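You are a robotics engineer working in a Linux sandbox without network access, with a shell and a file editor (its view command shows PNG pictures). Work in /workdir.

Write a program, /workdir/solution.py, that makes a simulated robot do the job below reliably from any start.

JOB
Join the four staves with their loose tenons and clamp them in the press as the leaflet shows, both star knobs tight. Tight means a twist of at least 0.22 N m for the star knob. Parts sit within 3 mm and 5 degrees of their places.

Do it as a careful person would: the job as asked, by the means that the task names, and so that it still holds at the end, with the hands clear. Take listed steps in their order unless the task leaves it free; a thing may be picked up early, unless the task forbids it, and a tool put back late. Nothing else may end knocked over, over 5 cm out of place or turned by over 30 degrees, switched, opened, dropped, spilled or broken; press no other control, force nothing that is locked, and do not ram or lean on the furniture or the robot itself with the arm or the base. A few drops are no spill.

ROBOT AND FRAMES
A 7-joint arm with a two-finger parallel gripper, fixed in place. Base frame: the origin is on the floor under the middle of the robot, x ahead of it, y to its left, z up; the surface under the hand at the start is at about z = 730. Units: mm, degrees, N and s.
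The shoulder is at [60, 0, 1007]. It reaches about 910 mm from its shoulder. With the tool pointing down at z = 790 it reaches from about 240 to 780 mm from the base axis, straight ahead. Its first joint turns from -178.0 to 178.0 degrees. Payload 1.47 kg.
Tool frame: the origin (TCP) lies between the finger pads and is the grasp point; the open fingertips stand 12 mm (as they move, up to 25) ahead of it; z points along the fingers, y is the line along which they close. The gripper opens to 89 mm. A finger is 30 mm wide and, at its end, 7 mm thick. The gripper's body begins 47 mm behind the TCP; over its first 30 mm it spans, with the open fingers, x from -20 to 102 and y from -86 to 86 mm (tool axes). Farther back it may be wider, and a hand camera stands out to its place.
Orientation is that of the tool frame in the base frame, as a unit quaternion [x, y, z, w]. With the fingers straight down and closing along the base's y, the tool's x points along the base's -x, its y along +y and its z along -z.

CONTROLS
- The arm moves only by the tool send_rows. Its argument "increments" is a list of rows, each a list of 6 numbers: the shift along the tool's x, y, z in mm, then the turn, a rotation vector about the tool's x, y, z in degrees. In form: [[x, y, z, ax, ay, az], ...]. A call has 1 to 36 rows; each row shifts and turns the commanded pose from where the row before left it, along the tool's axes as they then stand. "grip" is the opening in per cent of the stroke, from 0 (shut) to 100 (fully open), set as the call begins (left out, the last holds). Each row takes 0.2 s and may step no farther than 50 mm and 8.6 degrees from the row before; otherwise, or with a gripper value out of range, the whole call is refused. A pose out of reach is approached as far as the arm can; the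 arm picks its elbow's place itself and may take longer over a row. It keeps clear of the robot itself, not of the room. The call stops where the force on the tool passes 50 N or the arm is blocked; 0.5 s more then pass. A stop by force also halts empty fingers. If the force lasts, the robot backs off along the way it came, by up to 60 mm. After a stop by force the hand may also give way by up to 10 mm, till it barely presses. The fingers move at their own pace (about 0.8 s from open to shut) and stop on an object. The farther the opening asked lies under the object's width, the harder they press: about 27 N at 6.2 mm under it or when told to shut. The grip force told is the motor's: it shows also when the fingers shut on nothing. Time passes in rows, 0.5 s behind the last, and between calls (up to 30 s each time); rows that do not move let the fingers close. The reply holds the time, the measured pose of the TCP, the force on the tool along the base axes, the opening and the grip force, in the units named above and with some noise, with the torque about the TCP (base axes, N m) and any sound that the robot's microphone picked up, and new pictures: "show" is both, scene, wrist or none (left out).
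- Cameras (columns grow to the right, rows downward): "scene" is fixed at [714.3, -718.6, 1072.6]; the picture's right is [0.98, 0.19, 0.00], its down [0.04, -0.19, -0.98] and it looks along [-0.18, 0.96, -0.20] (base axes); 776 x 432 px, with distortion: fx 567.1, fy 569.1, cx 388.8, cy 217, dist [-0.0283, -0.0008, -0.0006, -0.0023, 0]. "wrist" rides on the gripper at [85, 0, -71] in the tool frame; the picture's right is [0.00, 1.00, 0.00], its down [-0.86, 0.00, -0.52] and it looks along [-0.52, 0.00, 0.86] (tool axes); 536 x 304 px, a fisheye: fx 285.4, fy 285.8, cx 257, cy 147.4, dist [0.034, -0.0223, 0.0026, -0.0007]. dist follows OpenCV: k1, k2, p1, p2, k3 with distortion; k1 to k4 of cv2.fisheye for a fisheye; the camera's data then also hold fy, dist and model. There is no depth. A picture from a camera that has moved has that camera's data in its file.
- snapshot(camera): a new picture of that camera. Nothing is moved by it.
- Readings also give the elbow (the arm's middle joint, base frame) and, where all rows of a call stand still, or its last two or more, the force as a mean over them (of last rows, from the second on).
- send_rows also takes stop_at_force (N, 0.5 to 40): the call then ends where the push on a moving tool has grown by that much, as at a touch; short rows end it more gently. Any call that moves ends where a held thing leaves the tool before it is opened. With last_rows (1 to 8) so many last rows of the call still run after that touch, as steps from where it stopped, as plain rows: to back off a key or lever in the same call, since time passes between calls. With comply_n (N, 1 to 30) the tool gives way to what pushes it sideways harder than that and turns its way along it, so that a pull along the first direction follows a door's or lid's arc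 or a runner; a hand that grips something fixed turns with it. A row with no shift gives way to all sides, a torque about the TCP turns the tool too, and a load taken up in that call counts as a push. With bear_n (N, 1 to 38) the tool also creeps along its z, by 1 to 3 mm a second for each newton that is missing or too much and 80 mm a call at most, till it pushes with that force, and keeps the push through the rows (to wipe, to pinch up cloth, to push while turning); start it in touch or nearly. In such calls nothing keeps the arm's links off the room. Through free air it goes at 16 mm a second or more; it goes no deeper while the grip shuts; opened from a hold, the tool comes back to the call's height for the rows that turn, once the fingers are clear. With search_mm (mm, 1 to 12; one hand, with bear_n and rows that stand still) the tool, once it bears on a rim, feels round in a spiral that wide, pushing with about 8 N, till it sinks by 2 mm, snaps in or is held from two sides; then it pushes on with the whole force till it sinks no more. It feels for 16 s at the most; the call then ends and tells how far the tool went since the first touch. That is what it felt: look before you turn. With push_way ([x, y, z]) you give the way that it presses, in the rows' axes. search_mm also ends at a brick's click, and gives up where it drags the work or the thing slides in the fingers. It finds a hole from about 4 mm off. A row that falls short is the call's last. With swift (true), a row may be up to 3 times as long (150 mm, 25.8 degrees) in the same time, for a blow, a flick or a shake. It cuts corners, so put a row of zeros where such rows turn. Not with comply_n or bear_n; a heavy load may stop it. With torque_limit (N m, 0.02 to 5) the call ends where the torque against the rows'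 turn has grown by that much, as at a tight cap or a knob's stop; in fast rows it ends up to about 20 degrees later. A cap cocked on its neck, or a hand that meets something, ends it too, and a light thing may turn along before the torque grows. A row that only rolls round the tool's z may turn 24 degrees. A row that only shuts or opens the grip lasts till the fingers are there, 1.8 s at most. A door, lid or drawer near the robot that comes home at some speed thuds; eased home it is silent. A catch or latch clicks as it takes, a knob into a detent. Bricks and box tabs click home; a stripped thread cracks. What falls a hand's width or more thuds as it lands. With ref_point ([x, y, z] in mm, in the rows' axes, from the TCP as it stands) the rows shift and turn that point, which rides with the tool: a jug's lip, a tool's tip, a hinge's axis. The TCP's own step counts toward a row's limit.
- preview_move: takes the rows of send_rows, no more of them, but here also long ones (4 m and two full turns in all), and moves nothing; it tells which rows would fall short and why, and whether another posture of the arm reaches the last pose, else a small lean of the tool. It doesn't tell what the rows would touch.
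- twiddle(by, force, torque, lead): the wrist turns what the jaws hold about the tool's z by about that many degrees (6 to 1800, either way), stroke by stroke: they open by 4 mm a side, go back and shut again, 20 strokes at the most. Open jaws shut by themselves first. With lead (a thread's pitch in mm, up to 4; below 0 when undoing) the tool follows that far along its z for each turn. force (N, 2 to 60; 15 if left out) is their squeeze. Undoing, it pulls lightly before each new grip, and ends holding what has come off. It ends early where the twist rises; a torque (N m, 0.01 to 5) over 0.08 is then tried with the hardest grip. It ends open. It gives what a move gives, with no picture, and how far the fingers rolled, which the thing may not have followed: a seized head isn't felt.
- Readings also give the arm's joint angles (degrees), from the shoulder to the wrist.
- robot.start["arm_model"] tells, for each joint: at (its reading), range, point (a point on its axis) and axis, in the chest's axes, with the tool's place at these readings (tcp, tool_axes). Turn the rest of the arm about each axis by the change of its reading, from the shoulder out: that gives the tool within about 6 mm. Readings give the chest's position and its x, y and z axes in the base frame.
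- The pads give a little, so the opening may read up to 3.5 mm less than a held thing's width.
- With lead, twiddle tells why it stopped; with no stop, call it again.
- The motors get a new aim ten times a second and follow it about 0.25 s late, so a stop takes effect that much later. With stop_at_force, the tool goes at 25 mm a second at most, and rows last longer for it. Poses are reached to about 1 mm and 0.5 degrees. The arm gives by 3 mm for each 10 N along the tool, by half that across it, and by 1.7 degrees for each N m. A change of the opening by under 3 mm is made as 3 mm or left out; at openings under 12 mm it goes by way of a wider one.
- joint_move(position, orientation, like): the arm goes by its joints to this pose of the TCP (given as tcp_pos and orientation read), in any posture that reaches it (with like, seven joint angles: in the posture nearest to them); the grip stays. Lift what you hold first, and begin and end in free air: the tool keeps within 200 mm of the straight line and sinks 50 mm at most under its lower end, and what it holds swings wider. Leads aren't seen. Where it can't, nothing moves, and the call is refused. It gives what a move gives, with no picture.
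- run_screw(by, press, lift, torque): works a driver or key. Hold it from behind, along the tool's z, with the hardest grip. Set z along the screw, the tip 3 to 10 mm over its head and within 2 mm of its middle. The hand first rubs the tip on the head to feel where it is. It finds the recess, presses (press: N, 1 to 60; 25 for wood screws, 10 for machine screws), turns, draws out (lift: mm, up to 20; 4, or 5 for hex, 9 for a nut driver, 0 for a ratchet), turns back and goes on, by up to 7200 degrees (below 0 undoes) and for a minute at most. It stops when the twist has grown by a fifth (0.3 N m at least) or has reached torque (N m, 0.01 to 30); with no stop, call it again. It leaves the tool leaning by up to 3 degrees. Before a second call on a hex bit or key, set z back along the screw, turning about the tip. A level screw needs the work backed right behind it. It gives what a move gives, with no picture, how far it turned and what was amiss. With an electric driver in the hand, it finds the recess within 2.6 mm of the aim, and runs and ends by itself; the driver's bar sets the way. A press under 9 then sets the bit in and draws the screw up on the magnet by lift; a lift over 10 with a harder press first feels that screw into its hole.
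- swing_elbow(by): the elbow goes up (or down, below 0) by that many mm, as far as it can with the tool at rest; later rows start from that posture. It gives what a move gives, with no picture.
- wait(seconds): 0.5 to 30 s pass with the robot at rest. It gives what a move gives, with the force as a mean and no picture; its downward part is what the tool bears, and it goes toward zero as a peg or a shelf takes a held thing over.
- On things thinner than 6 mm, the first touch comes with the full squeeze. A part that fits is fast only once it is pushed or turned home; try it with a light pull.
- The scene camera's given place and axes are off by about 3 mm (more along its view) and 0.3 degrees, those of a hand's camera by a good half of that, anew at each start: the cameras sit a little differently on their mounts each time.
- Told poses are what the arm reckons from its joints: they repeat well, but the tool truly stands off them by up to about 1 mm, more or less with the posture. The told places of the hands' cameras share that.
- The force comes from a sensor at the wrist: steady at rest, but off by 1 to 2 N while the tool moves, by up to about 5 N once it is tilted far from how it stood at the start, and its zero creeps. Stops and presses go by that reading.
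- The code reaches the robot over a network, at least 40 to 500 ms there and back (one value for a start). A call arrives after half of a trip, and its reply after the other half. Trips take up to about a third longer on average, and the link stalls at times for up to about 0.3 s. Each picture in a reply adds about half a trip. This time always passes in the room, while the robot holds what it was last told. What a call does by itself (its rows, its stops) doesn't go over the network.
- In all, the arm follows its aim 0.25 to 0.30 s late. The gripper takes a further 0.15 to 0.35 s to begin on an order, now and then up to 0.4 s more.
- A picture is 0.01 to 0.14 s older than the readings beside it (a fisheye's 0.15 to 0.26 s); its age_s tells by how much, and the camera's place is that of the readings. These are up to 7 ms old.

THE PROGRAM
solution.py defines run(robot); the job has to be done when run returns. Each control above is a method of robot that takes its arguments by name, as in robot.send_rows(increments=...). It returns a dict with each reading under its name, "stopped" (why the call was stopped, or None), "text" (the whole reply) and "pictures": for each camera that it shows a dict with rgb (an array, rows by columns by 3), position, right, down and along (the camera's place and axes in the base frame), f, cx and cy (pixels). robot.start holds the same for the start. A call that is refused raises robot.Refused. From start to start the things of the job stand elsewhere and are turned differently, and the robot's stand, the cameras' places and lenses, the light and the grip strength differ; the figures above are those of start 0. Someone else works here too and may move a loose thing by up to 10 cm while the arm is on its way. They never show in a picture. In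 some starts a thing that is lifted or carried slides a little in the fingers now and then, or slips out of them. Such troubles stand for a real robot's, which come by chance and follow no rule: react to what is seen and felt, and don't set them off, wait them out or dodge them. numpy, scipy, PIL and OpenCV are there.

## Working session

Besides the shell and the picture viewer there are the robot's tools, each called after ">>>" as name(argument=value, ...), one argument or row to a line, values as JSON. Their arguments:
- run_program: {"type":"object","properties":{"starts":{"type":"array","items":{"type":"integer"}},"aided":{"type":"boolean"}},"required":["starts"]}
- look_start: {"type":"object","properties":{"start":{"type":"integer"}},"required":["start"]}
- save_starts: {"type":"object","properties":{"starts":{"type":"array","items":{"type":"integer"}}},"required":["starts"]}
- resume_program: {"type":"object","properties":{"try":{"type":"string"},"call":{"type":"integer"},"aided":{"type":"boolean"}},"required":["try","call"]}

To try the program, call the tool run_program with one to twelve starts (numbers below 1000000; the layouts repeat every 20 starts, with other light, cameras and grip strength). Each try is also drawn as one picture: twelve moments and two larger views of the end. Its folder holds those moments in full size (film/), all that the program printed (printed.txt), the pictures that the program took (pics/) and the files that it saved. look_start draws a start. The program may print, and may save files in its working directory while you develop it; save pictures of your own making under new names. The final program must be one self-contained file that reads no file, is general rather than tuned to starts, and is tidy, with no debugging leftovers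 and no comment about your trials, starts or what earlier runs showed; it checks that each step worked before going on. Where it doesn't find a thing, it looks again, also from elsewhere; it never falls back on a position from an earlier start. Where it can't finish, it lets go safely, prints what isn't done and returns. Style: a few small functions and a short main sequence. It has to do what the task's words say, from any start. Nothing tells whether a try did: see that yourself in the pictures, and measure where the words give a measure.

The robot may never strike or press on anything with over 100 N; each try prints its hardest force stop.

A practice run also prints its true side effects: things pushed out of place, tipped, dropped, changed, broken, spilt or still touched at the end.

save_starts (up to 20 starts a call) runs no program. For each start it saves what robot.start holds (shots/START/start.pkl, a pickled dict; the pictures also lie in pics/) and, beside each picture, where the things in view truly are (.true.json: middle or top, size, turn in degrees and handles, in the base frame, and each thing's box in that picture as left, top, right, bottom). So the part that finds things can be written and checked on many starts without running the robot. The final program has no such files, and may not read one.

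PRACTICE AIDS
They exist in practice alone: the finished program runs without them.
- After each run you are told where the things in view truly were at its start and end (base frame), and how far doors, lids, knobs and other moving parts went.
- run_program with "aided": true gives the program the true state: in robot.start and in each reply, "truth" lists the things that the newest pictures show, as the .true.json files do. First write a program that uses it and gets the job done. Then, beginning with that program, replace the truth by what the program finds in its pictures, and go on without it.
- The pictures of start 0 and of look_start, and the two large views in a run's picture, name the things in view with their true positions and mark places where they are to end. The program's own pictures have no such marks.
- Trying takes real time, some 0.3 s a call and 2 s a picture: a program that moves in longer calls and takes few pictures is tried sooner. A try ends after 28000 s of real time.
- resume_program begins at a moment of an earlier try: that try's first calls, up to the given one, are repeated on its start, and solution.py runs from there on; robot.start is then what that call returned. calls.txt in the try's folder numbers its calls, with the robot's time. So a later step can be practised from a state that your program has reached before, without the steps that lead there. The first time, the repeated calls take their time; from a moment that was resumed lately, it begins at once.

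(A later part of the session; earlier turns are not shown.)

```bash
cd /workdir; cat src/f_plan.py src/g_look.py
```

```text
# ---------------------------------------------------------------- planning grasps

TRAVEL_HEIGHT = 1025
STRAIGHT_LIFT, HOVER, LOOKOUT = 30, 60, 90
RELEASE = 14
# The ways to put a part down, as (pitch, roll), the handiest first. From a lean it drops flat.
POSTURES = {"spacer": [(0, 0), (35, 0), (90, 0)], "knob": [(0, 0), (10, 0), (48, 0), (90, 0)],
            "bar": [(0, 0), (0, 51), (0, 90)], "tenon": [(0, 0), (0, 90)], "stave": [(0, 0), (90, 0), (0, 90)]}


class Grasp(NamedTuple):
    """hold is the tool's pose in the frame of the face it comes from; the jaws close along that frame's y."""
    cost: float
    face: np.ndarray
    hold: np.ndarray
    width: float
    opening: float
    thin: bool


@cache
def grasps(shape):
    """The ways to take a part between the fingers, the plainest first."""
    if shape.round:
        faces, leans = product((0, 2), range(0, 360, 30)), (0, 10, -10, 20, -20, 30, -30, 45, 55, 65, -65, 80, -80)
        ways = [*product(leans, (0,), (0,), (1, 0.7)), *product(leans[:3], (7, -7), (0,), (1, 0.7)),
                *product(leans[-2:], (0,), (12, -12), (1,))]
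    elif shape.long:
        faces, leans = product(range(4), (0, 180)), (0, 8, -8, 16, -16, 24, 32, 45)
        ways = list(product(leans, (0, 20, 40, 65, 90), (0, 8, -8), (1,)))
    else:
        faces, leans = [*product((0, 2), (0, 180)), *product((1, 3), (0, 90, 180, 270))], (0, 8, -8, 16, -16, 24, 32, 45, 55, 62)
        ways = list(product(leans, (0, 5, 9), (0,), (1,)))
    found = []
    for quarter, twist in faces:
        face = shape.face(quarter) @ frame(yaw=twist)
        length, width, thickness = np.ptp(apply(inv(face), shape.points()), axis=0).round()
        for lean, shift, roll, depth in ways:
            side, beyond = -1 if lean < 0 else 1, max(15 - abs(lean) / 3, 4 - abs(lean) / 9)
            bite = shape.bite * depth + (shape.height - shape.wall) * (quarter == 2)
            corner = frame(side * beyond + shift, 0, -min(bite, thickness - 1), roll=roll)
            hold = corner @ frame(pitch=180 + lean) @ frame(15 * side, 0, -fingertip(width))
            cost = abs(lean) / 4 + 25 * abs(shift) / shape.length + abs(roll) + 20 * (1 - depth)
            cost += 30 * (shape.round and width > shape.width + 2) + 40 * (shift > 50 or thickness < 8 and shift > length / 3)
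            found += [Grasp(cost + tight, face, hold, width, width + play, thickness < 8) for tight, play in ((0, 22), (4, 11))]
    return sorted(found, key=lambda grasp: grasp.cost)


def settled(face, hold):
    """The tool's pose in the part's frame, once the jaws have centred the part and turned its sides flat."""
    return face @ frame(hold[0, 3], 0, hold[2, 3], pitch=np.degrees(np.arctan2(hold[0, 2], hold[2, 2])))


def alike(part, pose):
    """A pose of a part, and the others that will do as well."""
    sides = [pose, pose @ part.shape.face(2)] if part.name in EITHER_WAY_UP else [pose]
    return [side @ frame(yaw=yaw) for side in sides for yaw in range(0, 360, 30 if part.shape.round else 180)]


def resting_poses(part, things):
    """For each posture of a part, its poses on the freest spots of the mat in easy reach.

    Chance has a say in their order, so that a part which still lies awkwardly is turned another way next time.
    """
    mat, shape = things[0], part.shape
    places = apply(mat.pose, lattice((-380, 380), (-110, 110), (0, 0), spacing=20)[::2])
    strain = np.abs(norm((places - SHOULDER)[:, :2], axis=1) - 470) / 8
    for pitch, roll in POSTURES.get(part.name, POSTURES["stave"]):
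        poses = []
        for yaw in range(0, 1 if shape.round and not pitch else 360, 30):
            pose = set_down(shape, frame(yaw=heading(mat.pose[:, 0]) + yaw, pitch=pitch, roll=roll), 0)
            points = places[:, None] + apply(pose, shape.points()[::7])
            free = room(points.reshape(-1, 3), things[1:], 1).reshape(len(places), -1).min(1)
            ease = np.where(free > 12, np.minimum(free, 100) - strain, -np.inf)
            poses.append((ease.max() + np.random.uniform(0, 30), frame(*places[ease.argmax()]) @ pose))
        poses.sort(key=score_of, reverse=True)
        yield [same for ease, pose in poses if ease > -np.inf for same in alike(part, pose)]


def drawn_in(arm, pose):
    """The pose, moved toward the robot as far as it takes to reach it and to keep well off the walls."""
    inward = unit((SHOULDER - pose[:3, 3])[:2])
    poses = (frame(*inward * shift) @ pose for shift in range(0, 300, 20))
    clear = (near for near in poses if room(apply(near, hand_points(STROKE)), arm.walls, 0.4).min() > 30)
    return next((near for near in clear if arm.solve(near) is not None), pose)


def way_up(arm, tool, load):
    """Poses that lead from the tool's up to where hand and load clear everything on the table."""
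    rise = TRAVEL_HEIGHT - apply(tool, np.r_[hand_points(0), load])[:, 2].min()
    heights = [STRAIGHT_LIFT, *np.linspace(HOVER, max(rise, HOVER), 5)]
    return [raised(tool, STRAIGHT_LIFT)] + [drawn_in(arm, raised(tool, height)) for height in heights]


def travel(arm, goal, splits=3):
    """Swing to a pose high over the table; in stages, if the load would swing too wide otherwise."""
    if not arm.swing(goal):
        angles = arm.solve(goal)
        expect(arm.part and splits and angles is not None, "a place is out of reach")
        halfway = arm.chain((arm.angles + angles) / 2)[0]
        for pose in (way_up(arm, halfway, arm.load())[-1], goal):
            travel(arm, pose, splits - 1)


def crowding(arm, tool, points, things):
    """How close things come to the arm and to points that ride on the tool; infinite if there is no room."""
    points = apply(tool, points)
    if points[:, 2].min() < TABLE_HEIGHT - 3 or (angles := arm.solve(tool)) is None:
        return np.inf
    joints = arm.chain(angles)[1]
    limbs = np.r_[np.linspace(joints[3], joints[5], 8), np.linspace(joints[6], apply(tool, np.array([0, 0, -247])), 4)]
    from_robot = norm((points - SHOULDER)[:, :2], axis=1).min() - 80
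    from_walls = room(points, arm.walls, 1).min() - 8
    gap = min(room(points, things).min(), room(limbs, things + arm.walls, 1).min() - 58, from_robot, from_walls)
    return np.inf if gap < 2 else max(0, 30 / gap - 3) + max(0, 52 - angles[3]) / 4


def awkwardness(arm, tool, opening, part, hold, things):
    """The cost of taking or leaving a part with the tool at a pose, the way up from there included."""
    hand = hand_points(opening)
    cost = crowding(arm, tool, hand, things)
    if cost < np.inf:
        load = apply(inv(hold), part.shape.points())
        loaded = hand if part.shape.round or part.name == "bar" else np.r_[hand, load]
        cost += max(crowding(arm, pose, loaded if index > 2 else hand, things) for index, pose in enumerate(way_up(arm, tool, load)))
    return cost


def slants(poses, hold):
    """For each pose of a part, the cost of the tool's slant: it should point down, with its jaws closing level."""
    _, across, down, _ = (np.reshape(poses, (-1, 4, 4))[:, 2] @ hold).T
    lean = np.degrees(np.arccos(np.clip(-down, -1, 1)))
    return np.where((lean < 72) & (np.abs(across) < 0.7), 40 * np.abs(across) + np.maximum(lean - 45, 0), np.inf).round()


def easiest_goal(arm, part, hold, width, goals, things):
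    """(cost, pose) of the goal at which a held part is left most easily."""
    best = np.inf, None
    for slant, goal in sorted(zip(slants(goals, hold), goals), key=score_of)[:30]:
        if slant + 0.5 < score_of(best):
            best = min(best, (slant + awkwardness(arm, goal @ hold, width + RELEASE, part, hold, things), goal), key=score_of)
    return best


def easiest_grasp(arm, part, goals, things, limit=120):
    """The grasp with which a part is best taken and brought to one of the goals; None if none costs less than the limit."""
    best = None
    for grasp in takewhile(lambda grasp: grasp.cost < limit, grasps(part.shape)):
        hold, held = grasp.face @ grasp.hold, settled(grasp.face, grasp.hold)
        cost, least_more = grasp.cost + slants(part.pose, hold)[0], slants(goals, held).min(initial=np.inf)
        if cost + least_more < limit:
            cost += awkwardness(arm, part.pose @ hold, grasp.opening, part, hold, things)
        if cost + least_more < limit:
            cost += score_of(easiest_goal(arm, part, held, grasp.width, goals, things))
            if cost < limit:
                limit, best = cost, grasp
    return best


# ---------------------------------------------------------------- looking around

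LOOSE = ["block", "walnut", "maple", "cherry", "bar", "beech", "spacer", "spacer", "knob", "knob"]
SEEN, SURE = 0.33, 0.55
LIFTS = (0, 22, 44)


def named(things, name):
    return next(thing for thing in things if thing.name == name)


def besides(things, thing):
    return [other for other in things if other is not thing and other.base is not thing]


def place_at(things, thing, pose):
    """Note where a thing is now; what sits in or on it has gone along."""
    riders = [rider for rider in things if rider.base is thing]
    if riders and pose[:3, 0] @ thing.pose[:3, 0] < 0:
        pose = pose @ frame(yaw=180)
    for rider in riders:
        rider.pose = pose @ inv(thing.pose) @ rider.pose
    thing.pose = pose


def with_riders(things, thing):
    """A thing's shape, partly hidden by whatever sits in or on it."""
    shape = thing.shape.joined(*((rider.shape, inv(thing.pose) @ rider.pose) for rider in things if rider.base is thing))
    shape.edges = thing.shape.edges
    return shape


def correct(views, things, thing):
    """Take a thing's exact pose from a close look. Returns whether it was seen where expected."""
    met, pose = refit(views, with_riders(things, thing), thing.pose)
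    if there := met > SEEN and apart(pose, thing.pose) < 8:
        place_at(things, thing, pose)
    return there


def look_down(arm, azimuth, radius):
    low = frame(*SHOULDER[:2], 900, azimuth) @ frame(np.clip(radius, 330, 610), yaw=-90, pitch=210)
    travel(arm, way_up(arm, low, arm.load())[-1])
    return arm.look()


def sweep(arm, radius):
    """Views along an arc over the table, to both sides as far as the mat and the arm go."""
    views, start = [], heading(arm.pose[:3, 3] - SHOULDER)
    step = -20 if start > 0 else 20
    for azimuths in (np.arange(start, 6 * step, step), np.arange(start - step, -6 * step, -step)):
        with suppress(Trouble):
            for azimuth in azimuths:
                views.append(look_down(arm, azimuth, radius))
                if not views[-1].shows_mat and any(view.shows_mat for view in views):
                    break
    return views


def look_at(arm, pose, sides=(40, -100)):
    """Views of a place from above, taken so far to its sides."""
    offset = pose[:2, 3] - SHOULDER[:2]
    return [look_down(arm, heading(offset) + np.degrees(side / max(330, norm(offset))), norm(offset)) for side in sides]


def seek(arm, name, others, views, met, pose):
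    """The pose of a thing, given the best match so far. While in doubt, look closer, then over the whole table."""
    for radius in (560, 400, None):
        if met < SURE and pose is not None:
            views += look_at(arm, pose)
            met, pose = find(views[-2:], name, others, pose, LIFTS)
        if met < SURE and radius:
            views += sweep(arm, radius)
            met, pose = find(views, name, others, None, LIFTS)
    expect(met > SEEN, f"the {name} is nowhere to be seen")
    return pose


def locate(arm, things, thing):
    """Look at a thing where it was, and for it if it has gone. Of a stave, also see which way up it is."""
    others, shape, views = besides(things, thing), thing.shape, look_at(arm, thing.pose)
    match = (0, None) if shape.round or thing.missed else refit(views, with_riders(things, thing), thing.pose)
    thing.missed = False
    if score_of(match) < SURE:
        match = max(match, find(views, thing.name, others, thing.pose), key=score_of)
    pose = seek(arm, thing.name, others, views, *match)
    if thing.name in STAVES:
        if abs(pose[2, 2]) < 0.5:
            views += [view for side in (170, -170) for view in look_at(arm, pose @ frame(z=side), (-30,))]
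        if darkness_of_holes(views, shape, pose @ shape.face(2)) > darkness_of_holes(views, shape, pose) + 0.05:
            pose = pose @ shape.face(2)
    place_at(things, thing, pose)
    return views


def calibrate(arm, press):
    """Find how the camera sits on its mount from views of the press from both ends, far and near."""
    views, spread = [], [5, 5, 2, 0.01, 0.01, 2, 3, 3, 3, 0.3, 0.3, 0.3]

    def adjust():
        met, pose, correction = fit(views, press.shape, press.pose, spread, (20, 16, 12, 8, 6, 4, 3, 2, 2, 2))
        expect(met > SURE, "the views of the press do not agree")
        return pose, correction

    for end in (press.pose, press.pose @ frame(yaw=180)):
        high, level, low = end @ frame(30, 0, 268, pitch=210), end @ frame(0, 0, 268, pitch=180), end @ frame(0, 0, 100, pitch=180)
        if arm.solve(low) is not None:
            for pose in (high, level):
                travel(arm, drawn_in(arm, pose))
                views.append(arm.look())
            adjust()
            arm.go(low)
            views.append(arm.look())
            arm.go(drawn_in(arm, level))
    expect(views, "the press is out of reach")
    press.pose, correction = adjust()
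    arm.mount = arm.mount @ correction
    return correction


def survey(arm, things):
    """Find everything on the table."""
    views = sweep(arm, 500)
    mat = find_mat(views)
    things[:], arm.walls = [mat, *find_leaflet(views, mat)], [Thing("sill", mat.pose @ SILL_FROM_MAT)]
    for name in ["press"] + LOOSE:
        things.append(Thing(name, seek(arm, name, things, views, *find(views, name, things))))
        if name == "press":
            correction = calibrate(arm, things[-1])
            for view in views:
                view.camera = view.camera @ correction
            mat.pose[2, 3] = things[-1].pose[2, 3] - things[-1].shape.height
            mat.pose = refit(views, mat.shape, mat.pose)[1]
    block = named(things, "block")
    things += [Thing("tenon", block.pose @ socket, block) for socket in SOCKETS]


def locate_press(arm, things):
    """Look for the press around where it was. Returns the views."""
    press = named(things, "press")
    views, shape = look_at(arm, press.pose, (130, -170)), with_riders(things, press)
    match = refit(views, shape, press.pose)
    if score_of(match) < SURE:
        guesses = (press.pose @ frame(x, y, yaw=yaw) for x, y, yaw in product(range(-100, 101, 25), range(-110, 111, 11), (-4, 4)))
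        rough = best_of(fit(views, shape, guess, [15, 8, 0.1, 0.001, 0.001, 4], (12, 8, 5, 3)) for guess in guesses)
        match = refit(views, shape, rough)
    expect(score_of(match) > SEEN, "the press is nowhere to be seen")
    place_at(things, press, match[1])
    return views


def watch_press(arm, things):
    """See from beside the press, past whatever is in the hand, where exactly it stands. Returns the views."""
    press, poses = named(things, "press"), []
    for end in (press.pose, press.pose @ frame(yaw=180)):
        aside = -130 * np.sign(end[:2, 1] @ end[:2, 3])
        poses.append(way_up(arm, end @ frame(-70, aside, pitch=180), arm.load())[-1])
    travel(arm, min(poses, key=lambda pose: (arm.solve(pose) is None, -pose[:3, 0] @ arm.pose[:3, 0])))
    views = [arm.look()]
    return views if correct(views, things, press) else locate_press(arm, things)
```

```bash
cd /workdir; cat src/h_work.py
```

```text
# ---------------------------------------------------------------- handling the parts

NUDGES = np.array(sorted(product(range(-2, 3), range(-2, 3), (0, 1, -1)), key=norm)[:31]) * [1.2, 0.9, 0.4]
THREAD_PITCH, THREAD_TRAVEL = 1.25, 7.5
CLOSING_TORQUE = 0.35
NEAR, FAR_OUT = 45, 770


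def descend(arm, tool, **options):
    """Come down from the travelling height to hover over a pose of the tool."""
    way, hover = way_up(arm, tool, arm.load()), drawn_in(arm, raised(tool, HOVER if arm.part else LOOKOUT))
    if arm.part and arm.part.shape.long and arm.pose[:3, 2] @ tool[:3, 2] < 0.8:
        arm.go(drawn_in(arm, raised(arm.pose, HOVER)))
    travel(arm, way[-1])
    arm.go(*(pose for pose in way[-2::-1] if pose[2, 3] > hover[2, 3]), hover, **options)


def ascend(arm):
    if apply(arm.pose, np.r_[hand_points(0), arm.load()])[:, 2].min() < TRAVEL_HEIGHT - 20:
        arm.go(*way_up(arm, arm.pose, arm.load()))


def lower(arm, tool):
    """Come down until the fingers or their load touch, which they should with the tool at about this pose."""
    arm.glide(raised(tool, 6), step=max(4, apart(arm.aim, tool) / 30), stop_at_force=5)
    if not arm.stopped:
        arm.glide(raised(tool, -6), step=1.5, stop_at_force=2.5)


def close_on(arm, things, part, grasp):
    """Check the part's place from close by, and shut the fingers on it. Returns the tool's pose in its frame."""
    descend(arm, part.pose @ grasp.face @ grasp.hold, grip=100 * grasp.opening / STROKE)
    landmark = part.base if part.name == "tenon" and part.base else part
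    expect(correct([arm.look()], things, landmark), f"the {landmark.name} is not where it was seen")
    tool = part.pose @ grasp.face @ grasp.hold
    arm.go(*way_up(arm, tool, arm.load())[2::-1])
    if grasp.thin:
        lower(arm, tool)
        part.pose = raised(part.pose, (arm.pose - tool)[2, 3] + 1)
    else:
        arm.glide(tool, step=5, stop_at_force=8)
        expect(apart(arm.pose, tool) < 3, f"the fingers were held up over the {part.name}")
    arm.grip(0)
    part.missed = not 0.8 * grasp.width - 1 < arm.opening < grasp.width + 3
    expect(not part.missed, f"the fingers did not close on the {part.name} properly")
    return settled(grasp.face, inv(part.pose @ grasp.face) @ arm.pose)


def take(arm, things, part, grasp):
    arm.hold, arm.part = close_on(arm, things, part, grasp), part
    arm.glide(raised(arm.pose, 20), step=7)
    ascend(arm)
    part.base = None


def carry(arm, things, goals):
    """Bring the held part over the handiest of some goals. Returns that goal, or None if the hand fits at none."""
    part = arm.part
    goal = easiest_goal(arm, part, arm.hold, round(arm.opening), goals, besides(things, part))[1]
    if goal is not None:
        part.pose = goal
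        descend(arm, goal @ arm.hold)
    return goal


def let_go(arm):
    """Open the fingers, draw them back and rise until the part shows below them."""
    arm.part = None
    arm.grip(arm.opening + RELEASE)
    back = arm.pose @ frame(z=-25)
    arm.go(back, *way_up(arm, back, arm.load())[:3])


def set_aside(arm, things):
    """Put the held part down on the mat, in the handiest posture that the hold allows."""
    part = arm.part
    expect(any(carry(arm, things, goals) is not None for goals in resting_poses(part, besides(things, part))),
           f"there is no place to put the {part.name} down")
    lower(arm, part.pose @ arm.hold)
    let_go(arm)
    ascend(arm)


def touch(arm, tool, start, end, force):
    """Lower the held part gently, between two heights of the tool over a pose. Returns the height at which it rests."""
    above = raised(tool, start)
    arm.glide(raised(arm.pose, max(0, (above - arm.pose)[2, 3])), above, step=2.5)
    arm.glide(raised(tool, end), step=1.5, stop_at_force=force)
    return (arm.pose - tool)[2, 3]


def feel_round(arm):
    """Bear down on the held part and move it round until it sinks."""
    arm.send([STILL] * 3, bear_n=10, search_mm=4, push_way=(-arm.pose[2, :3]).tolist())
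    arm.aim = arm.pose


def find_way_in(arm, goal, rim):
    """Try at and around a goal until the held part sinks past the rim. Returns whether it did.

    The bar is touched more lightly than it takes to tip it in the fingers: tipped, it would lock on a rod.
    """
    tips = arm.part.name == "bar"
    for count, (x, y, yaw) in enumerate(NUDGES):
        height = touch(arm, goal @ frame(x, y, yaw=yaw) @ arm.hold, rim + 5, rim - 7, 1.5 if tips else 2.5)
        if height < rim - 5.5 and not (tips and arm.stopped):
            return True
        if count % 7 == 6 and len(arm.part.shape.holes_below) < 2:
            feel_round(arm)
            if (arm.pose - goal @ arm.hold)[2, 3] < rim - 5:
                return True
    return False


def push_home(arm, level):
    """Push the held part on until the tool is down to a level, working it loose where it sticks."""
    for attempt in range(7):
        gap = arm.pose[2, 3] - level
        if gap > 2 and attempt in (2, 4, 5):
            feel_round(arm)
        elif gap > 1.5:
            arm.glide(raised(arm.pose, -gap - 1), step=2, stop_at_force=5)
    expect(arm.pose[2, 3] - level < 2, f"the {arm.part.name} did not go all the way in")


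def seat(arm, goal, depth):
    """Feel how high the rim of the held part's place is, find the way in and push the part home."""
    tool = goal @ arm.hold
    rim = touch(arm, tool @ frame(y=6), depth + 12, depth - 10, 2.5)
    if abs(rim - depth) > 2.5:
        rim = touch(arm, tool @ frame(y=6), rim + 5, depth - 10, 7)
    expect(rim > depth - 9 and find_way_in(arm, goal, rim), f"the {arm.part.name} found no way in")
    push_home(arm, tool[2, 3] + rim - depth)


def goal_of(things, step):
    return named(things, step.landmark).pose @ frame(step.x, 0, step.z)


def confirm(views, things, part, step):
    """Whether a part is seen in its place in the press; if so, it belongs to the press from now on."""
    press, goal = named(things, "press"), goal_of(things, step)
    if part.name == "knob":
        goal = frame(*goal[:3, 3], heading(part.pose[:, 0]))
    met, pose = refit(views, part.shape, goal)
    tipped_met, tipped, _ = fit(views, part.shape, goal, [4, 4, 4, 0.01, 4, 4], (10, 8, 6, 4, 3, 2, 2))
    if part.shape.long and tipped_met > met + 0.05 and not lies_flat(tipped):
        part.pose = tipped
    elif fills_hole(views, goal) if part.name == "tenon" else met > SEEN and apart(pose, goal) < 3.5:
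        part.pose, part.base = goal, press
    return part.base is press


def install(arm, things, part, step):
    """Fit the held part, let go of it and see that it sits in its place."""
    views = watch_press(arm, things)
    goal = carry(arm, things, alike(part, goal_of(things, step)))
    expect(goal is not None, f"the hand cannot bring the {part.name} to its place")
    turn = inv(goal_of(things, step)) @ goal
    correct(views + [arm.look()], things, named(things, step.landmark))
    seat(arm, goal_of(things, step) @ turn, step.depth)
    let_go(arm)
    views = [arm.look()]
    ascend(arm)
    expect(confirm(views, things, part, step), f"the {part.name} does not sit in its place")


def rearrange(arm, things, part):
    """Move a part that lies awkwardly, so that it lies handier. If it is hemmed in, move a neighbour instead."""
    points = apply(part.pose, part.shape.points())
    loose = [(room(points, [thing], 1).min(), thing) for thing in things if thing.shape.bite and not thing.base and thing is not part]
    for thing in [part] + [thing for gap, thing in sorted(loose, key=score_of) if gap < 70]:
        if thing is not part:
            locate(arm, things, thing)
        others = besides(things, thing)
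        for goals in resting_poses(thing, others):
            if grasp := easiest_grasp(arm, thing, goals, others):
                take(arm, things, thing, grasp)
                return set_aside(arm, things)
    raise Trouble(f"the hand cannot get at the {part.name}")


def draw_near(arm, things):
    """Fetch the parts that lie far out, while the arm still gets past the press to them."""
    for part in things:
        if part.shape.bite and not part.base and norm((part.pose[:3, 3] - SHOULDER)[:2]) > FAR_OUT:
            locate(arm, things, part)
            rearrange(arm, things, part)


def choose(things, step):
    """The part for a step: one that is about in its place, else the nearest of those that gave no trouble."""
    press, goal = named(things, "press"), goal_of(things, step)
    loose = [thing for thing in things if thing.name == step.part and thing.base is not press]
    return min(loose, key=lambda thing: (apart(thing.pose, goal) > NEAR, thing.tries // 3, apart(thing.pose, goal)))


def assemble(arm, things, step):
    """Fetch the part of a step and fit it."""
    part = choose(things, step)
    part.tries += 1
    if apart(part.pose, goal_of(things, step)) < NEAR:
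        locate_press(arm, things)
        if confirm(look_at(arm, part.pose), things, part, step):
            return
    for _ in range(5):
        if part.base and (part.missed or not fills_hole(locate(arm, things, part.base), part.pose)):
            part.base, part.missed = None, True
        if not part.base:
            locate(arm, things, part)
        goals = alike(part, goal_of(things, step)) if abs(part.pose[2, 2]) > 0.96 or not part.shape.round else []
        if grasp := easiest_grasp(arm, part, goals, besides(things, part), 40):
            take(arm, things, part, grasp)
            return install(arm, things, part, step)
        rearrange(arm, things, part)
    raise Trouble(f"the {part.name} does not come to lie handily")


def stroke(arm, knob, hold, travel):
    """Turn the gripped knob as far as the wrist goes, or down by so much. Returns whether it came tight."""
    start = arm.angles[6]
    count = 3 * min(int((170 - start) / 60), 1 + int(6 * travel / THREAD_PITCH))
    rows = [[0, 0, 1, 0, 0, 0]] + [[0, 0, THREAD_PITCH / 18, 0, 0, 20]] * count + [[0, 0, -1, 0, 0, 0], STILL]
    arm.send(rows, torque_limit=CLOSING_TORQUE)
    arm.aim, sunk = arm.pose, THREAD_PITCH * (arm.angles[6] - start) / 360
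    knob.pose = frame(*knob.pose[:3, 3] - [0, 0, sunk], heading((arm.pose @ inv(hold))[:, 0]))
    return "torque" in arm.stopped


def screw_down(arm, things, step, travel):
    """Turn a knob until it is so far down its rod, or tight. Returns whether it is tight, and how far down it is."""
    watch_press(arm, things)
    goal = goal_of(things, step)
    knob = min((thing for thing in things if thing.name == "knob"), key=lambda thing: apart(thing.pose, goal))
    plain = [(arm.solve(knob.pose @ grasp.face @ grasp.hold), grasp) for grasp in grasps(knob.shape) if grasp.cost == 0]
    hold = close_on(arm, things, knob, min(plain, key=lambda pair: np.inf if pair[0] is None else pair[0][6])[1])
    first, wrist, level = arm.pose, arm.angles[6], knob.pose[2, 3]
    while not (tight := stroke(arm, knob, hold, travel - (goal - knob.pose)[2, 3])) and (goal - knob.pose)[2, 3] < travel:
        arm.grip(knob.shape.length + RELEASE)
        arm.send([[0, 0, 0, 0, 0, -20]] * round((arm.angles[6] - wrist) / 20) + [STILL])
        arm.aim = arm.pose
        arm.go(raised(first, knob.pose[2, 3] - level))
        arm.grip(0)
    if not tight:
        arm.glide(raised(arm.pose, 4), step=1, stop_at_force=3)
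    on_thread, down = bool(arm.stopped), (goal - knob.pose)[2, 3]
    arm.grip(knob.shape.length + RELEASE)
    ascend(arm)
    if not on_thread:
        knob.pose = raised(knob.pose, down)
        raise Trouble("a knob has not taken its thread")
    return tight, down


def run_down(arm, things, step):
    """Bring a knob nearly onto its spacer, so that tightening the other one cannot lever the bar up."""
    screw_down(arm, things, step, THREAD_TRAVEL - 1)


def tighten(arm, things, step):
    tight, down = screw_down(arm, things, step, THREAD_TRAVEL + 3)
    expect(tight and down > THREAD_TRAVEL - 3, "a knob is not down and tight")


def free_hand(arm, things):
    """Bring the hand up, empty; a part that it holds is put down on the mat."""
    if arm.squeezing and not arm.part:
        arm.grip(arm.opening + RELEASE)
    ascend(arm)
    if arm.part:
        set_aside(arm, things)


def persevere(arm, things, task, *details):
    """Carry out a task, taking it up again after trouble. Returns whether it is done."""
    for _ in range(8):
        try:
            free_hand(arm, things)
            task(arm, things, *details)
            return True
        except Exception as trouble:
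            print(trouble)
            arm.aim = arm.pose
    return False


def give_up(arm, things, tasks):
    """Leave the hand empty, if need be by setting its load down where it is, and tell what is left undone."""
    with suppress(Exception):
        free_hand(arm, things)
    with suppress(Exception):
        if arm.part:
            lower(arm, raised(arm.pose, TABLE_HEIGHT - apply(arm.pose, arm.load())[:, 2].min()))
            let_go(arm)
    for task, *steps in tasks:
        print("not done:", task.__name__, *(step.part for step in steps))


def run(robot):
    arm, things = Arm(robot), []
    left, right = CLAMP[-2:]
    tasks = [(survey,), *((assemble, step) for step in BOARD), (draw_near,), *((assemble, step) for step in CLAMP),
             (run_down, right), *((tighten, step) for step in (left, right) * 2)]
    while tasks and persevere(arm, things, *tasks[0]):
        tasks.pop(0)
    if tasks:
        give_up(arm, things, tasks)
```

```bash
cd /workdir; cat src/c_vision.py src/d_find.py
```

```text
# ---------------------------------------------------------------- fitting shapes to pictures

class View:
    """A wrist picture in colours relative to the mat's, and the pose of the camera that took it."""

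    def __init__(self, picture, camera):
        self.lens, self.camera = picture, camera
        self.image = cv2.GaussianBlur(picture["rgb"].astype(np.float32), (0, 0), 0.6) + 10
        red, green, blue = self.image.transpose(2, 0, 1)
        teal = (green > 1.15 * red) & (green ** 2 > 1.15 * red * blue)
        self.shows_mat = teal.mean() > 0.02
        self.image /= np.median(self.image[teal], 0) if self.shows_mat else np.float32([66, 99, 105])

    def hide(self, points):
        """Blank out what lies behind a solid with these points."""
        hull = cv2.convexHull(np.int32(self.pixels(apply(inv(self.camera), points)).round()))
        cv2.fillConvexPoly(self.image, hull, (np.nan,) * 3)

    def pixels(self, points):
        """Fisheye projection of points given in the camera's frame."""
        angle = np.arctan2(norm(points[..., :2], axis=-1), points[..., 2])
        radius = angle * np.polyval([*self.lens["dist"][3::-1], 1], angle ** 2)
        scale, centre = [self.lens["f"], self.lens["fy"]], [self.lens["cx"], self.lens["cy"]]
        return np.float32(unit(points[..., :2]) * radius[..., None] * scale + centre)

    def sample(self, points):
        return cv2.remap(self.image, self.pixels(points), None, cv2.INTER_LINEAR, borderValue=(np.nan,) * 3)


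def strongest_steps(colours, places, reach):
    """For rows of colours sampled at half-pixel places: where each row's edge is, and how clear (0 to 1)."""
    slope = norm(colours[:, 2:] - colours[:, :-2], axis=2)
    before, here, after, places = slope[:, :-2], slope[:, 1:-1], slope[:, 2:], places[2:-2]
    contrast = np.where((here >= before) & (here >= after), here / colours[:, 2:-2].mean(2), 0)
    best = np.arange(len(here)), (contrast / (contrast + 0.15) * np.exp(-0.7 * (places / reach) ** 2)).argmax(1)
    fraction = np.clip((after - before)[best] / ((2 * here - before - after)[best] + 1e-6), -1, 1)
    return places[best[1]] + fraction / 4, contrast[best] ** 2 / (contrast[best] ** 2 + 0.1 ** 2)


def unblocked(points, eye, boxes):
    """Which points are seen from the eye past all the boxes."""
    middles, sizes = np.array(boxes).transpose(1, 0, 2)[:, :, None]
    ends = [(middles + side * (sizes / 2 - 1) - points) / (eye - points + 1e-9) for side in (-1, 1)]
    return np.all(np.maximum(np.minimum(*ends).max(2), 0) > np.maximum(*ends).min(2), axis=0)


def edge_offsets(view, shape, pose, reach):
    """Search across the visible edges of a thing, whose pose is given in the camera's frame.

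    Returns for each sample the offset of the edge in pixels, its clarity, and how that offset
    answers to a small move of the thing (6 values) and of the camera (6 more).
    """
    points, tangents, *faces = shape.edges.transpose(1, 0, 2)
    rays = points - inv(pose)[:3, 3]
    facing = sum((rays * face).sum(1) < 0 for face in faces)
    shown = (facing == 1) | (facing == 2) & (np.abs(tangents[:, 2]) < 0.5)
    if len(shape.boxes) > 1:
        shown &= unblocked(points, inv(pose)[:3, 3], shape.boxes)
    points, across = points[shown], unit(np.cross(rays, tangents))[shown]
    pixel = norm(rays[shown], axis=1, keepdims=True) / view.lens["f"]
    places = np.arange(-reach - 1, reach + 1.1, 0.5)
    colours = view.sample(apply(pose, points[:, None] + (across * pixel)[:, None] * places[:, None]))
    seen = np.isfinite(colours).all((1, 2))
    turned = across @ pose[:3, :3].T
    answer = np.c_[across, np.radians(np.cross(points, across)),
                   -turned, -np.radians(np.cross(apply(pose, points), turned))] / pixel
    return *strongest_steps(colours[seen], places, reach), answer[seen]


def fit(views, shape, guess, spread, reaches=(6, 4, 3, 2, 2)):
    """Pull a shape's edges onto those in the views.

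    spread: how far the guess (6 values) and the camera's mount (6 more, if given) may be off.
    Returns the share of the edges that were met, along both level axes, the pose, and the mount's correction.
    """
    free, change, prior = len(spread), np.zeros(12), np.diag(1 / np.square(spread))
    for reach in reaches:
        pose, mount = guess @ from_row(change[:6]), from_row(change[6:])
        found = [edge_offsets(view, shape, inv(view.camera @ mount) @ pose, reach) for view in views]
        offset, clarity, answer = (np.concatenate(column) for column in zip(*found))
        answer, step = answer[:, :free], np.zeros(free)
        for width in reach * np.array([1, 0.5, 0.25, 0.2]):
            weighted = answer.T * clarity / (1 + ((offset - answer @ step) / width) ** 2) ** 2
            step = np.linalg.solve(weighted @ answer + prior, weighted @ offset - prior @ change[:free])
        change[:free] += step
    met = clarity * np.exp(-(offset - answer @ step) ** 2)
    level = np.delete(unit(answer[:, :3]) ** 2, np.abs(guess[2, :3]).argmax(), 1)
    share = np.sqrt(np.prod((met @ level + met.sum() / (2 * len(met) + 10)) / (level.sum(0) + 1)))
    return share, guess @ from_row(change[:6]), from_row(change[6:])


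# ---------------------------------------------------------------- finding things

TABLE_HEIGHT, SHOULDER = 730, np.array([60, 0, 0])
COLOUR_AXES = np.float32([[1 / 3, 1 / 3, 1 / 3], [1, -1, 0], [0, 1, -1]])
# Pairs of points just inside and just outside the outline of a tenon that lies flat.
TENON_RIM = np.array([[(12, y), (18, y)] for y in (-6, 0, 6)] + [[(x, 7), (x, 13)] for x in (-11, -4, 4, 11)])
TENON_RIM = np.r_[TENON_RIM, -TENON_RIM]


def score_of(entry):
    return entry[0]


def best_of(scored):
    return max(scored, key=score_of)[1]


def room(points, things, upward=4):
    """How far each point stays from the things; a gap above a thing counts `upward` times."""
    gaps = np.full(len(points), 1e3)
    for thing in things:
        local = apply(inv(thing.pose), points)
        for middle, size in thing.shape.boxes:
            outside = np.maximum(np.abs(local - middle) - np.divide(size, 2), 0) * [1, 1, upward]
            gaps = np.minimum(gaps, norm(outside, axis=1))
    return gaps


def grid(plane, span, cell):
    return apply(plane, np.dstack(np.meshgrid(*(np.arange(-side / 2, side / 2, cell) for side in span), [0])))


def blend(views, points, measure, unseen):
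    """A measure of the colours that the views show at a grid of points; the closer views count more."""
    total, weights = unseen * 0.02, 0.02
    for view in views:
        seen = np.float32(apply(inv(view.camera), points))
        value = measure(np.log(view.sample(seen)) @ COLOUR_AXES.T)
        weight = np.isfinite(value) * (400 / norm(seen, axis=2)) ** 4
        total, weights = total + np.nan_to_num(value) * weight, weights + weight
    return np.float32(total / weights)


def colour_map(views, colour, points):
    """How well the views agree that the points of a grid have this colour (0 to 1)."""
    def likeness(colours):
        off = (colours - colour) / np.float32([0.25, 0.06, 0.06])
        return np.log(0.1 + np.exp(-0.5 * (off ** 2).sum(2)))

    return np.exp(blend(views, points, likeness, np.log(0.1))) - 0.1


def stand_out(picture, outline):
    """How far a face of this outline (in cells) would stand out from its surroundings, at each cell."""
    half = int(np.abs(outline).max()) + 7
    face = np.zeros((2 * half + 1,) * 2, np.float32)
    cv2.fillPoly(face, [np.int32(16 * (outline + half))], 1, shift=4)
    rim = cv2.dilate(face, np.ones((9, 9))) - cv2.dilate(face, np.ones((3, 3)))
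    inside, around = (cv2.filter2D(picture, -1, k / k.sum()) for k in (face, rim))
    return inside * (1 - around) ** 2


def spots(views, colour, outline, plane, span, allowed=lambda points: True, cell=3):
    """The likeliest places of a face with this colour and outline in a rectangle of a plane, as (score, pose)."""
    points = grid(plane, span, cell)
    picture = colour_map(views, colour, points)
    length, width = np.ptp(outline, axis=0)
    yaws = [0] if length < 1.2 * width else np.arange(0, 180, 3)
    scores = np.array([stand_out(picture, outline @ frame(yaw=-yaw)[:2, :2] / cell) for yaw in yaws])
    best = (scores.max(0).ravel() * allowed(points.reshape(-1, 3))).reshape(picture.shape)
    enough = max(0.05, 0.4 * best.max())
    for _ in range(8):
        score, (column, row) = cv2.minMaxLoc(best)[1::2]
        if score > enough:
            yield score, rigid(plane[:3, :3], points[row, column]) @ frame(yaw=yaws[scores[:, row, column].argmax()])
        cv2.circle(best, (column, row), int(max(length / 3, 30) / cell), 0, -1)


def ground(points, things):
    """The height of the upright things under each point."""
    heights = np.zeros(len(points))
    for thing in things:
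        local = apply(inv(thing.pose), points)
        for middle, size in thing.shape.boxes if tilt(thing.pose) < 5 else ():
            over = np.all(np.abs(local - middle)[:, :2] < np.divide(size[:2], 2) - 2, axis=1)
            heights = np.maximum(heights, over * (thing.pose[2, 3] + middle[2] + size[2] / 2))
    return heights


def set_down(shape, middle, level):
    """The pose of a shape whose middle has this place and turn, once it has sunk onto a level or onto levels per point."""
    pose = middle @ frame(z=shape.height / 2)
    return raised(pose, np.max(level - apply(pose, shape.points())[:, 2]))


def ring_guesses(shape, spot, others):
    """The ways in which a spacer or a knob may rest at a spot: flat, leaning, on its rim or on its back."""
    ways = [(0, 0)] + [(yaw, lean) for yaw in range(0, 360, 30) for lean in (44, 90)]
    phases = {0: (0,), 44: (0,), 90: (0,)}
    if shape is SHAPES["knob"]:
        ways, phases = ways + [(0, 180)], {0: (0, 20, 40), 44: (0, 30), 90: (30,), 180: (0, 20, 40)}
    spot = frame(*spot[:3, 3], heading(spot[:3, 3] - SHOULDER))
    levels = np.unique(ground(apply(spot, np.c_[circle(shape.length + 8), np.zeros(16)]), others))
    return [set_down(shape, spot @ frame(yaw=yaw, pitch=lean) @ frame(yaw=phase), level)
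            for yaw, lean in ways for phase in phases[lean] for level in levels[:2]]


def bar_guesses(shape, spot, roll, others):
    """The ways in which an oblong thing may rest near a spot: level, or with one end up on something."""
    def on_ground(middle):
        return set_down(shape, middle, ground(apply(middle @ frame(z=shape.height / 2), shape.points()), others))

    leans = np.arange(-15, 16, 1.5) if shape.long and shape.bite else (0,)
    reach = np.array([-8, 0, 8]) * (1 if shape.length > 100 else 0.4)
    return [min((on_ground(spot @ frame(x, 0.6 * y, pitch=lean, roll=roll)) for lean in leans),
                key=lambda pose: pose[2, 3] - pose[2, 2] * shape.height / 2) for x, y in product(reach, reach)]


def lies_flat(pose):
    return np.abs(pose[2, :3]).max() > np.cos(np.radians(1.2))


def refit(views, shape, guess):
    """(share of edges met, pose) of a thing near a guess; what lies flat stays so."""
    up = np.abs(guess[2, :3]).round()
    spread = np.r_[4 - 3.9 * up, 0.001 + 8 * up] if lies_flat(guess) else [4, 4, 4, 6, 6, 8]
    return fit(views, shape, guess, spread)[:2]


def nearest(views, pose, count=3):
    return sorted(views, key=lambda view: apart(view.camera, pose))[:count]


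def find_tenon(views, others, plane, span, cell=1.5):
    """(score, pose) of a tenon that lies flat: an oblong that is lighter and warmer than its surroundings all round."""
    shape, points = SHAPES["tenon"], grid(plane, span, cell)
    level = ground(points.reshape(-1, 3), others).reshape(points.shape[:2])
    points[..., 2] = level + shape.width
    glow = cv2.GaussianBlur(blend(views, points, lambda colours: colours @ np.float32([1, 0, 4]), 3), (3, 3), 0)
    free = (cv2.dilate(level, np.ones((11, 11))) < level + 12) & (apply(inv(others[0].pose), points)[..., 1] > -200)
    likely = free * np.where(level > plane[2, 3] + 23, 0.7, 1) * (colour_map(views, shape.colour, points) + 0.01) ** 0.2
    found = []
    for yaw in range(0, 180, 10):
        offsets = np.int32((TENON_RIM @ frame(yaw=-yaw)[:2, :2] / cell).round())
        steps = np.array([np.subtract(*(np.roll(glow, -offset, (1, 0)) for offset in across)) for across in offsets]).clip(0)
        score, (column, row) = cv2.minMaxLoc(np.exp(np.log(0.03 + steps / (steps + 0.1)).mean(0)) * likely)[1::2]
        middle = rigid(plane[:3, :3], points[row, column] - [0, 0, shape.width / 2]) @ frame(yaw=yaw + 90, roll=90)
        found.append((score, (score, middle @ frame(z=shape.height / 2))))
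    score, pose = best_of(found)
    return score ** 1.6, refit(nearest(views, pose), shape, pose)[1]


def find(views, name, others, around=None, lifts=(0,)):
    """(share of edges met, pose) of a thing that is none of the others, anywhere by the mat or around a pose.

    lifts: how far above the mat it may lie.
    """
    shape, mat = SHAPES[name], others[0]
    plane, span = mat.pose @ frame(0, 90, -4), (1200, 660)
    if around is not None:
        plane[:2, 3], span = around[:2, 3], (shape.length + 300,) * 2
    if name == "tenon":
        return find_tenon(views, others, plane, span)
    postures = [(0, shape.outline, shape.height)]
    if shape.bite and not shape.round:
        postures.append((90, rectangle(shape.length, shape.height), shape.width))

    def allowed(points):
        free = [room(points + [0, 0, rise], others[1:], 1) > 0.4 * shape.width for rise in (6, 90)]
        free += [norm((points - twin.pose[:3, 3])[:, :2], axis=1) > shape.width for twin in others if twin.name == name]
        return np.all(free, axis=0) & (apply(inv(mat.pose), points)[:, 1] > -200)

    found = [(0, (0, None))]
    for (roll, outline, height), lift in product(postures, lifts):
        for score, spot in spots(views, shape.colour, outline, raised(plane, height + lift), span, allowed):
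            for guess in ring_guesses(shape, spot, others) if shape.round else bar_guesses(shape, spot, roll, others):
                met, pose = refit(nearest(views, spot), shape, guess)
                points = apply(pose, shape.points())
                rests = abs(np.min(points[:, 2] - ground(points, others))) < 3 and lies_flat(guess) == lies_flat(pose)
                if rests and allowed(points.mean(0)[None])[0]:
                    found.append((met * score ** 0.3 * (1 if lies_flat(pose) else 0.9), (met, pose)))
    return best_of(found)


def brightness(view, points):
    """The log brightness of points against the mat's; nan where the view does not show them."""
    return np.log(view.sample(apply(inv(view.camera), points)[None])[0]).mean(1)


def fills_hole(views, tenon):
    """Whether a tenon stands at this pose; if not, its dark hole shows."""
    return any(brightness(view, apply(tenon, np.outer([0, -7, -15], [0, 0, 1]))).min() > -0.18 for view in views)


def darkness_of_holes(views, shape, pose):
    """How well a stave's mortises show where this pose would have them."""
    total = 0
    for view, (quarter, holes) in product(views, ((0, shape.holes), (2, shape.holes_below))):
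        face = pose @ shape.face(quarter)
        for hole in holes:
            points = apply(face, np.r_[hole.mean(0), 0] + np.outer([0, -18, 18], [1, 0, 0]))
            (inside, *beside), ray = brightness(view, points), view.camera[:3, 3] - points[0]
            weight = max(unit(ray) @ face[:3, 2] - 0.2, 0) * (400 / norm(ray)) ** 2
            total += weight * np.nan_to_num(0.82 - np.exp(inside - np.mean(beside)))
    return total


def find_mat(views):
    """The mat, with its y pointing away from the robot."""
    shape, fits = SHAPES["mat"], []
    for _, spot in spots(views, shape.colour, shape.outline, frame(300, 0, TABLE_HEIGHT + shape.height), (1600, 2000), cell=10):
        spot = spot @ frame(yaw=180 * (spot[:2, 1] @ spot[:2, 3] < 0))
        fits += [fit(views, shape, spot @ frame(x, y, yaw=yaw), [15, 15, 0.3, 0.001, 0.001, 3], (12, 8, 5, 3, 2))
                 for x, y, yaw in product((-12, 0, 12), (-8, 8), (-1.5, 1.5))]
    expect(fits, "the mat is not in sight")
    return Thing("mat", best_of(fits))


def find_leaflet(views, mat):
    """The leaflet that leans behind the mat, found by where its paper begins: a list of one thing, or none."""
    shape = SHAPES["leaflet"]
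    points = grid(mat.pose @ frame(0, 240, -8), (1400, 240), 3)
    strip = cv2.blur(colour_map(views, shape.colour, points), (int(shape.length / 3), 6), borderType=cv2.BORDER_CONSTANT)
    score, (column, row) = cv2.minMaxLoc(strip[6:] - 2 * strip[:-6])[1::2]
    foot = rigid(mat.pose[:3, :3], points[row + 3, column])
    fits = [fit(views, shape, foot @ frame(x, roll=63) @ frame(y=shape.width / 2), [20, 3, 5, 0.3, 0.1, 1], (10, 7, 5, 3, 2))
            for x in range(-30, 31, 15)]
    return [Thing("leaflet", best_of(fits))] if score > 0.08 else []
```

```bash
cd /workdir; for s in 443 458; do echo "== $s"; grep -n "PRINT\|DROP" runs/026_start$s/log.txt | cut -c1-130 | tail -32; done
```

```text
== 443
355:PRINT the tenon slipped out of the fingers
410:PRINT the hand cannot bring the tenon to its place
431:PRINT the hand cannot get at the tenon
623:PRINT the tenon does not come to lie handily
636:PRINT the hand cannot get at the tenon
700:DROP carry maple 0.28
705:PRINT the maple slipped out of the fingers
841:PRINT the maple is nowhere to be seen
937:PRINT the maple is nowhere to be seen
1033:PRINT the maple is nowhere to be seen
1129:PRINT the maple is nowhere to be seen
1225:PRINT the maple is nowhere to be seen
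1321:PRINT the maple is nowhere to be seen
1417:PRINT the maple is nowhere to be seen
1418:PRINT not done: assemble maple
1419:PRINT not done: assemble tenon
1420:PRINT not done: assemble tenon
1421:PRINT not done: assemble cherry
1422:PRINT not done: assemble tenon
1423:PRINT not done: assemble tenon
1424:PRINT not done: assemble beech
1425:PRINT not done: draw_near
1426:PRINT not done: assemble bar
1427:PRINT not done: assemble spacer
1428:PRINT not done: assemble spacer
1429:PRINT not done: assemble knob
1430:PRINT not done: assemble knob
1431:PRINT not done: run_down knob
1432:PRINT not done: tighten knob
1433:PRINT not done: tighten knob
1434:PRINT not done: tighten knob
1435:PRINT not done: tighten knob
== 458
195:PRINT the tenon slipped out of the fingers
215:PRINT the fingers did not close on the tenon properly
428:PRINT the tenon slipped out of the fingers
455:PRINT the tenon is not where it was seen
474:PRINT the tenon is not where it was seen
539:DROP carry cherry 0.3
544:PRINT the cherry slipped out of the fingers
576:PRINT the cherry slipped out of the fingers
709:PRINT the cherry is nowhere to be seen
808:PRINT the hand was held up on its way
897:PRINT the cherry is nowhere to be seen
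984:PRINT the cherry is nowhere to be seen
1071:PRINT the cherry is nowhere to be seen
1155:PRINT the cherry is nowhere to be seen
1156:PRINT not done: assemble cherry
1157:PRINT not done: assemble tenon
1158:PRINT not done: assemble tenon
1159:PRINT not done: assemble beech
1160:PRINT not done: draw_near
1161:PRINT not done: assemble bar
1162:PRINT not done: assemble spacer
1163:PRINT not done: assemble spacer
1164:PRINT not done: assemble knob
1165:PRINT not done: assemble knob
1166:PRINT not done: run_down knob
1167:PRINT not done: tighten knob
1168:PRINT not done: tighten knob
1169:PRINT not done: tighten knob
1170:PRINT not done: tighten knob
```

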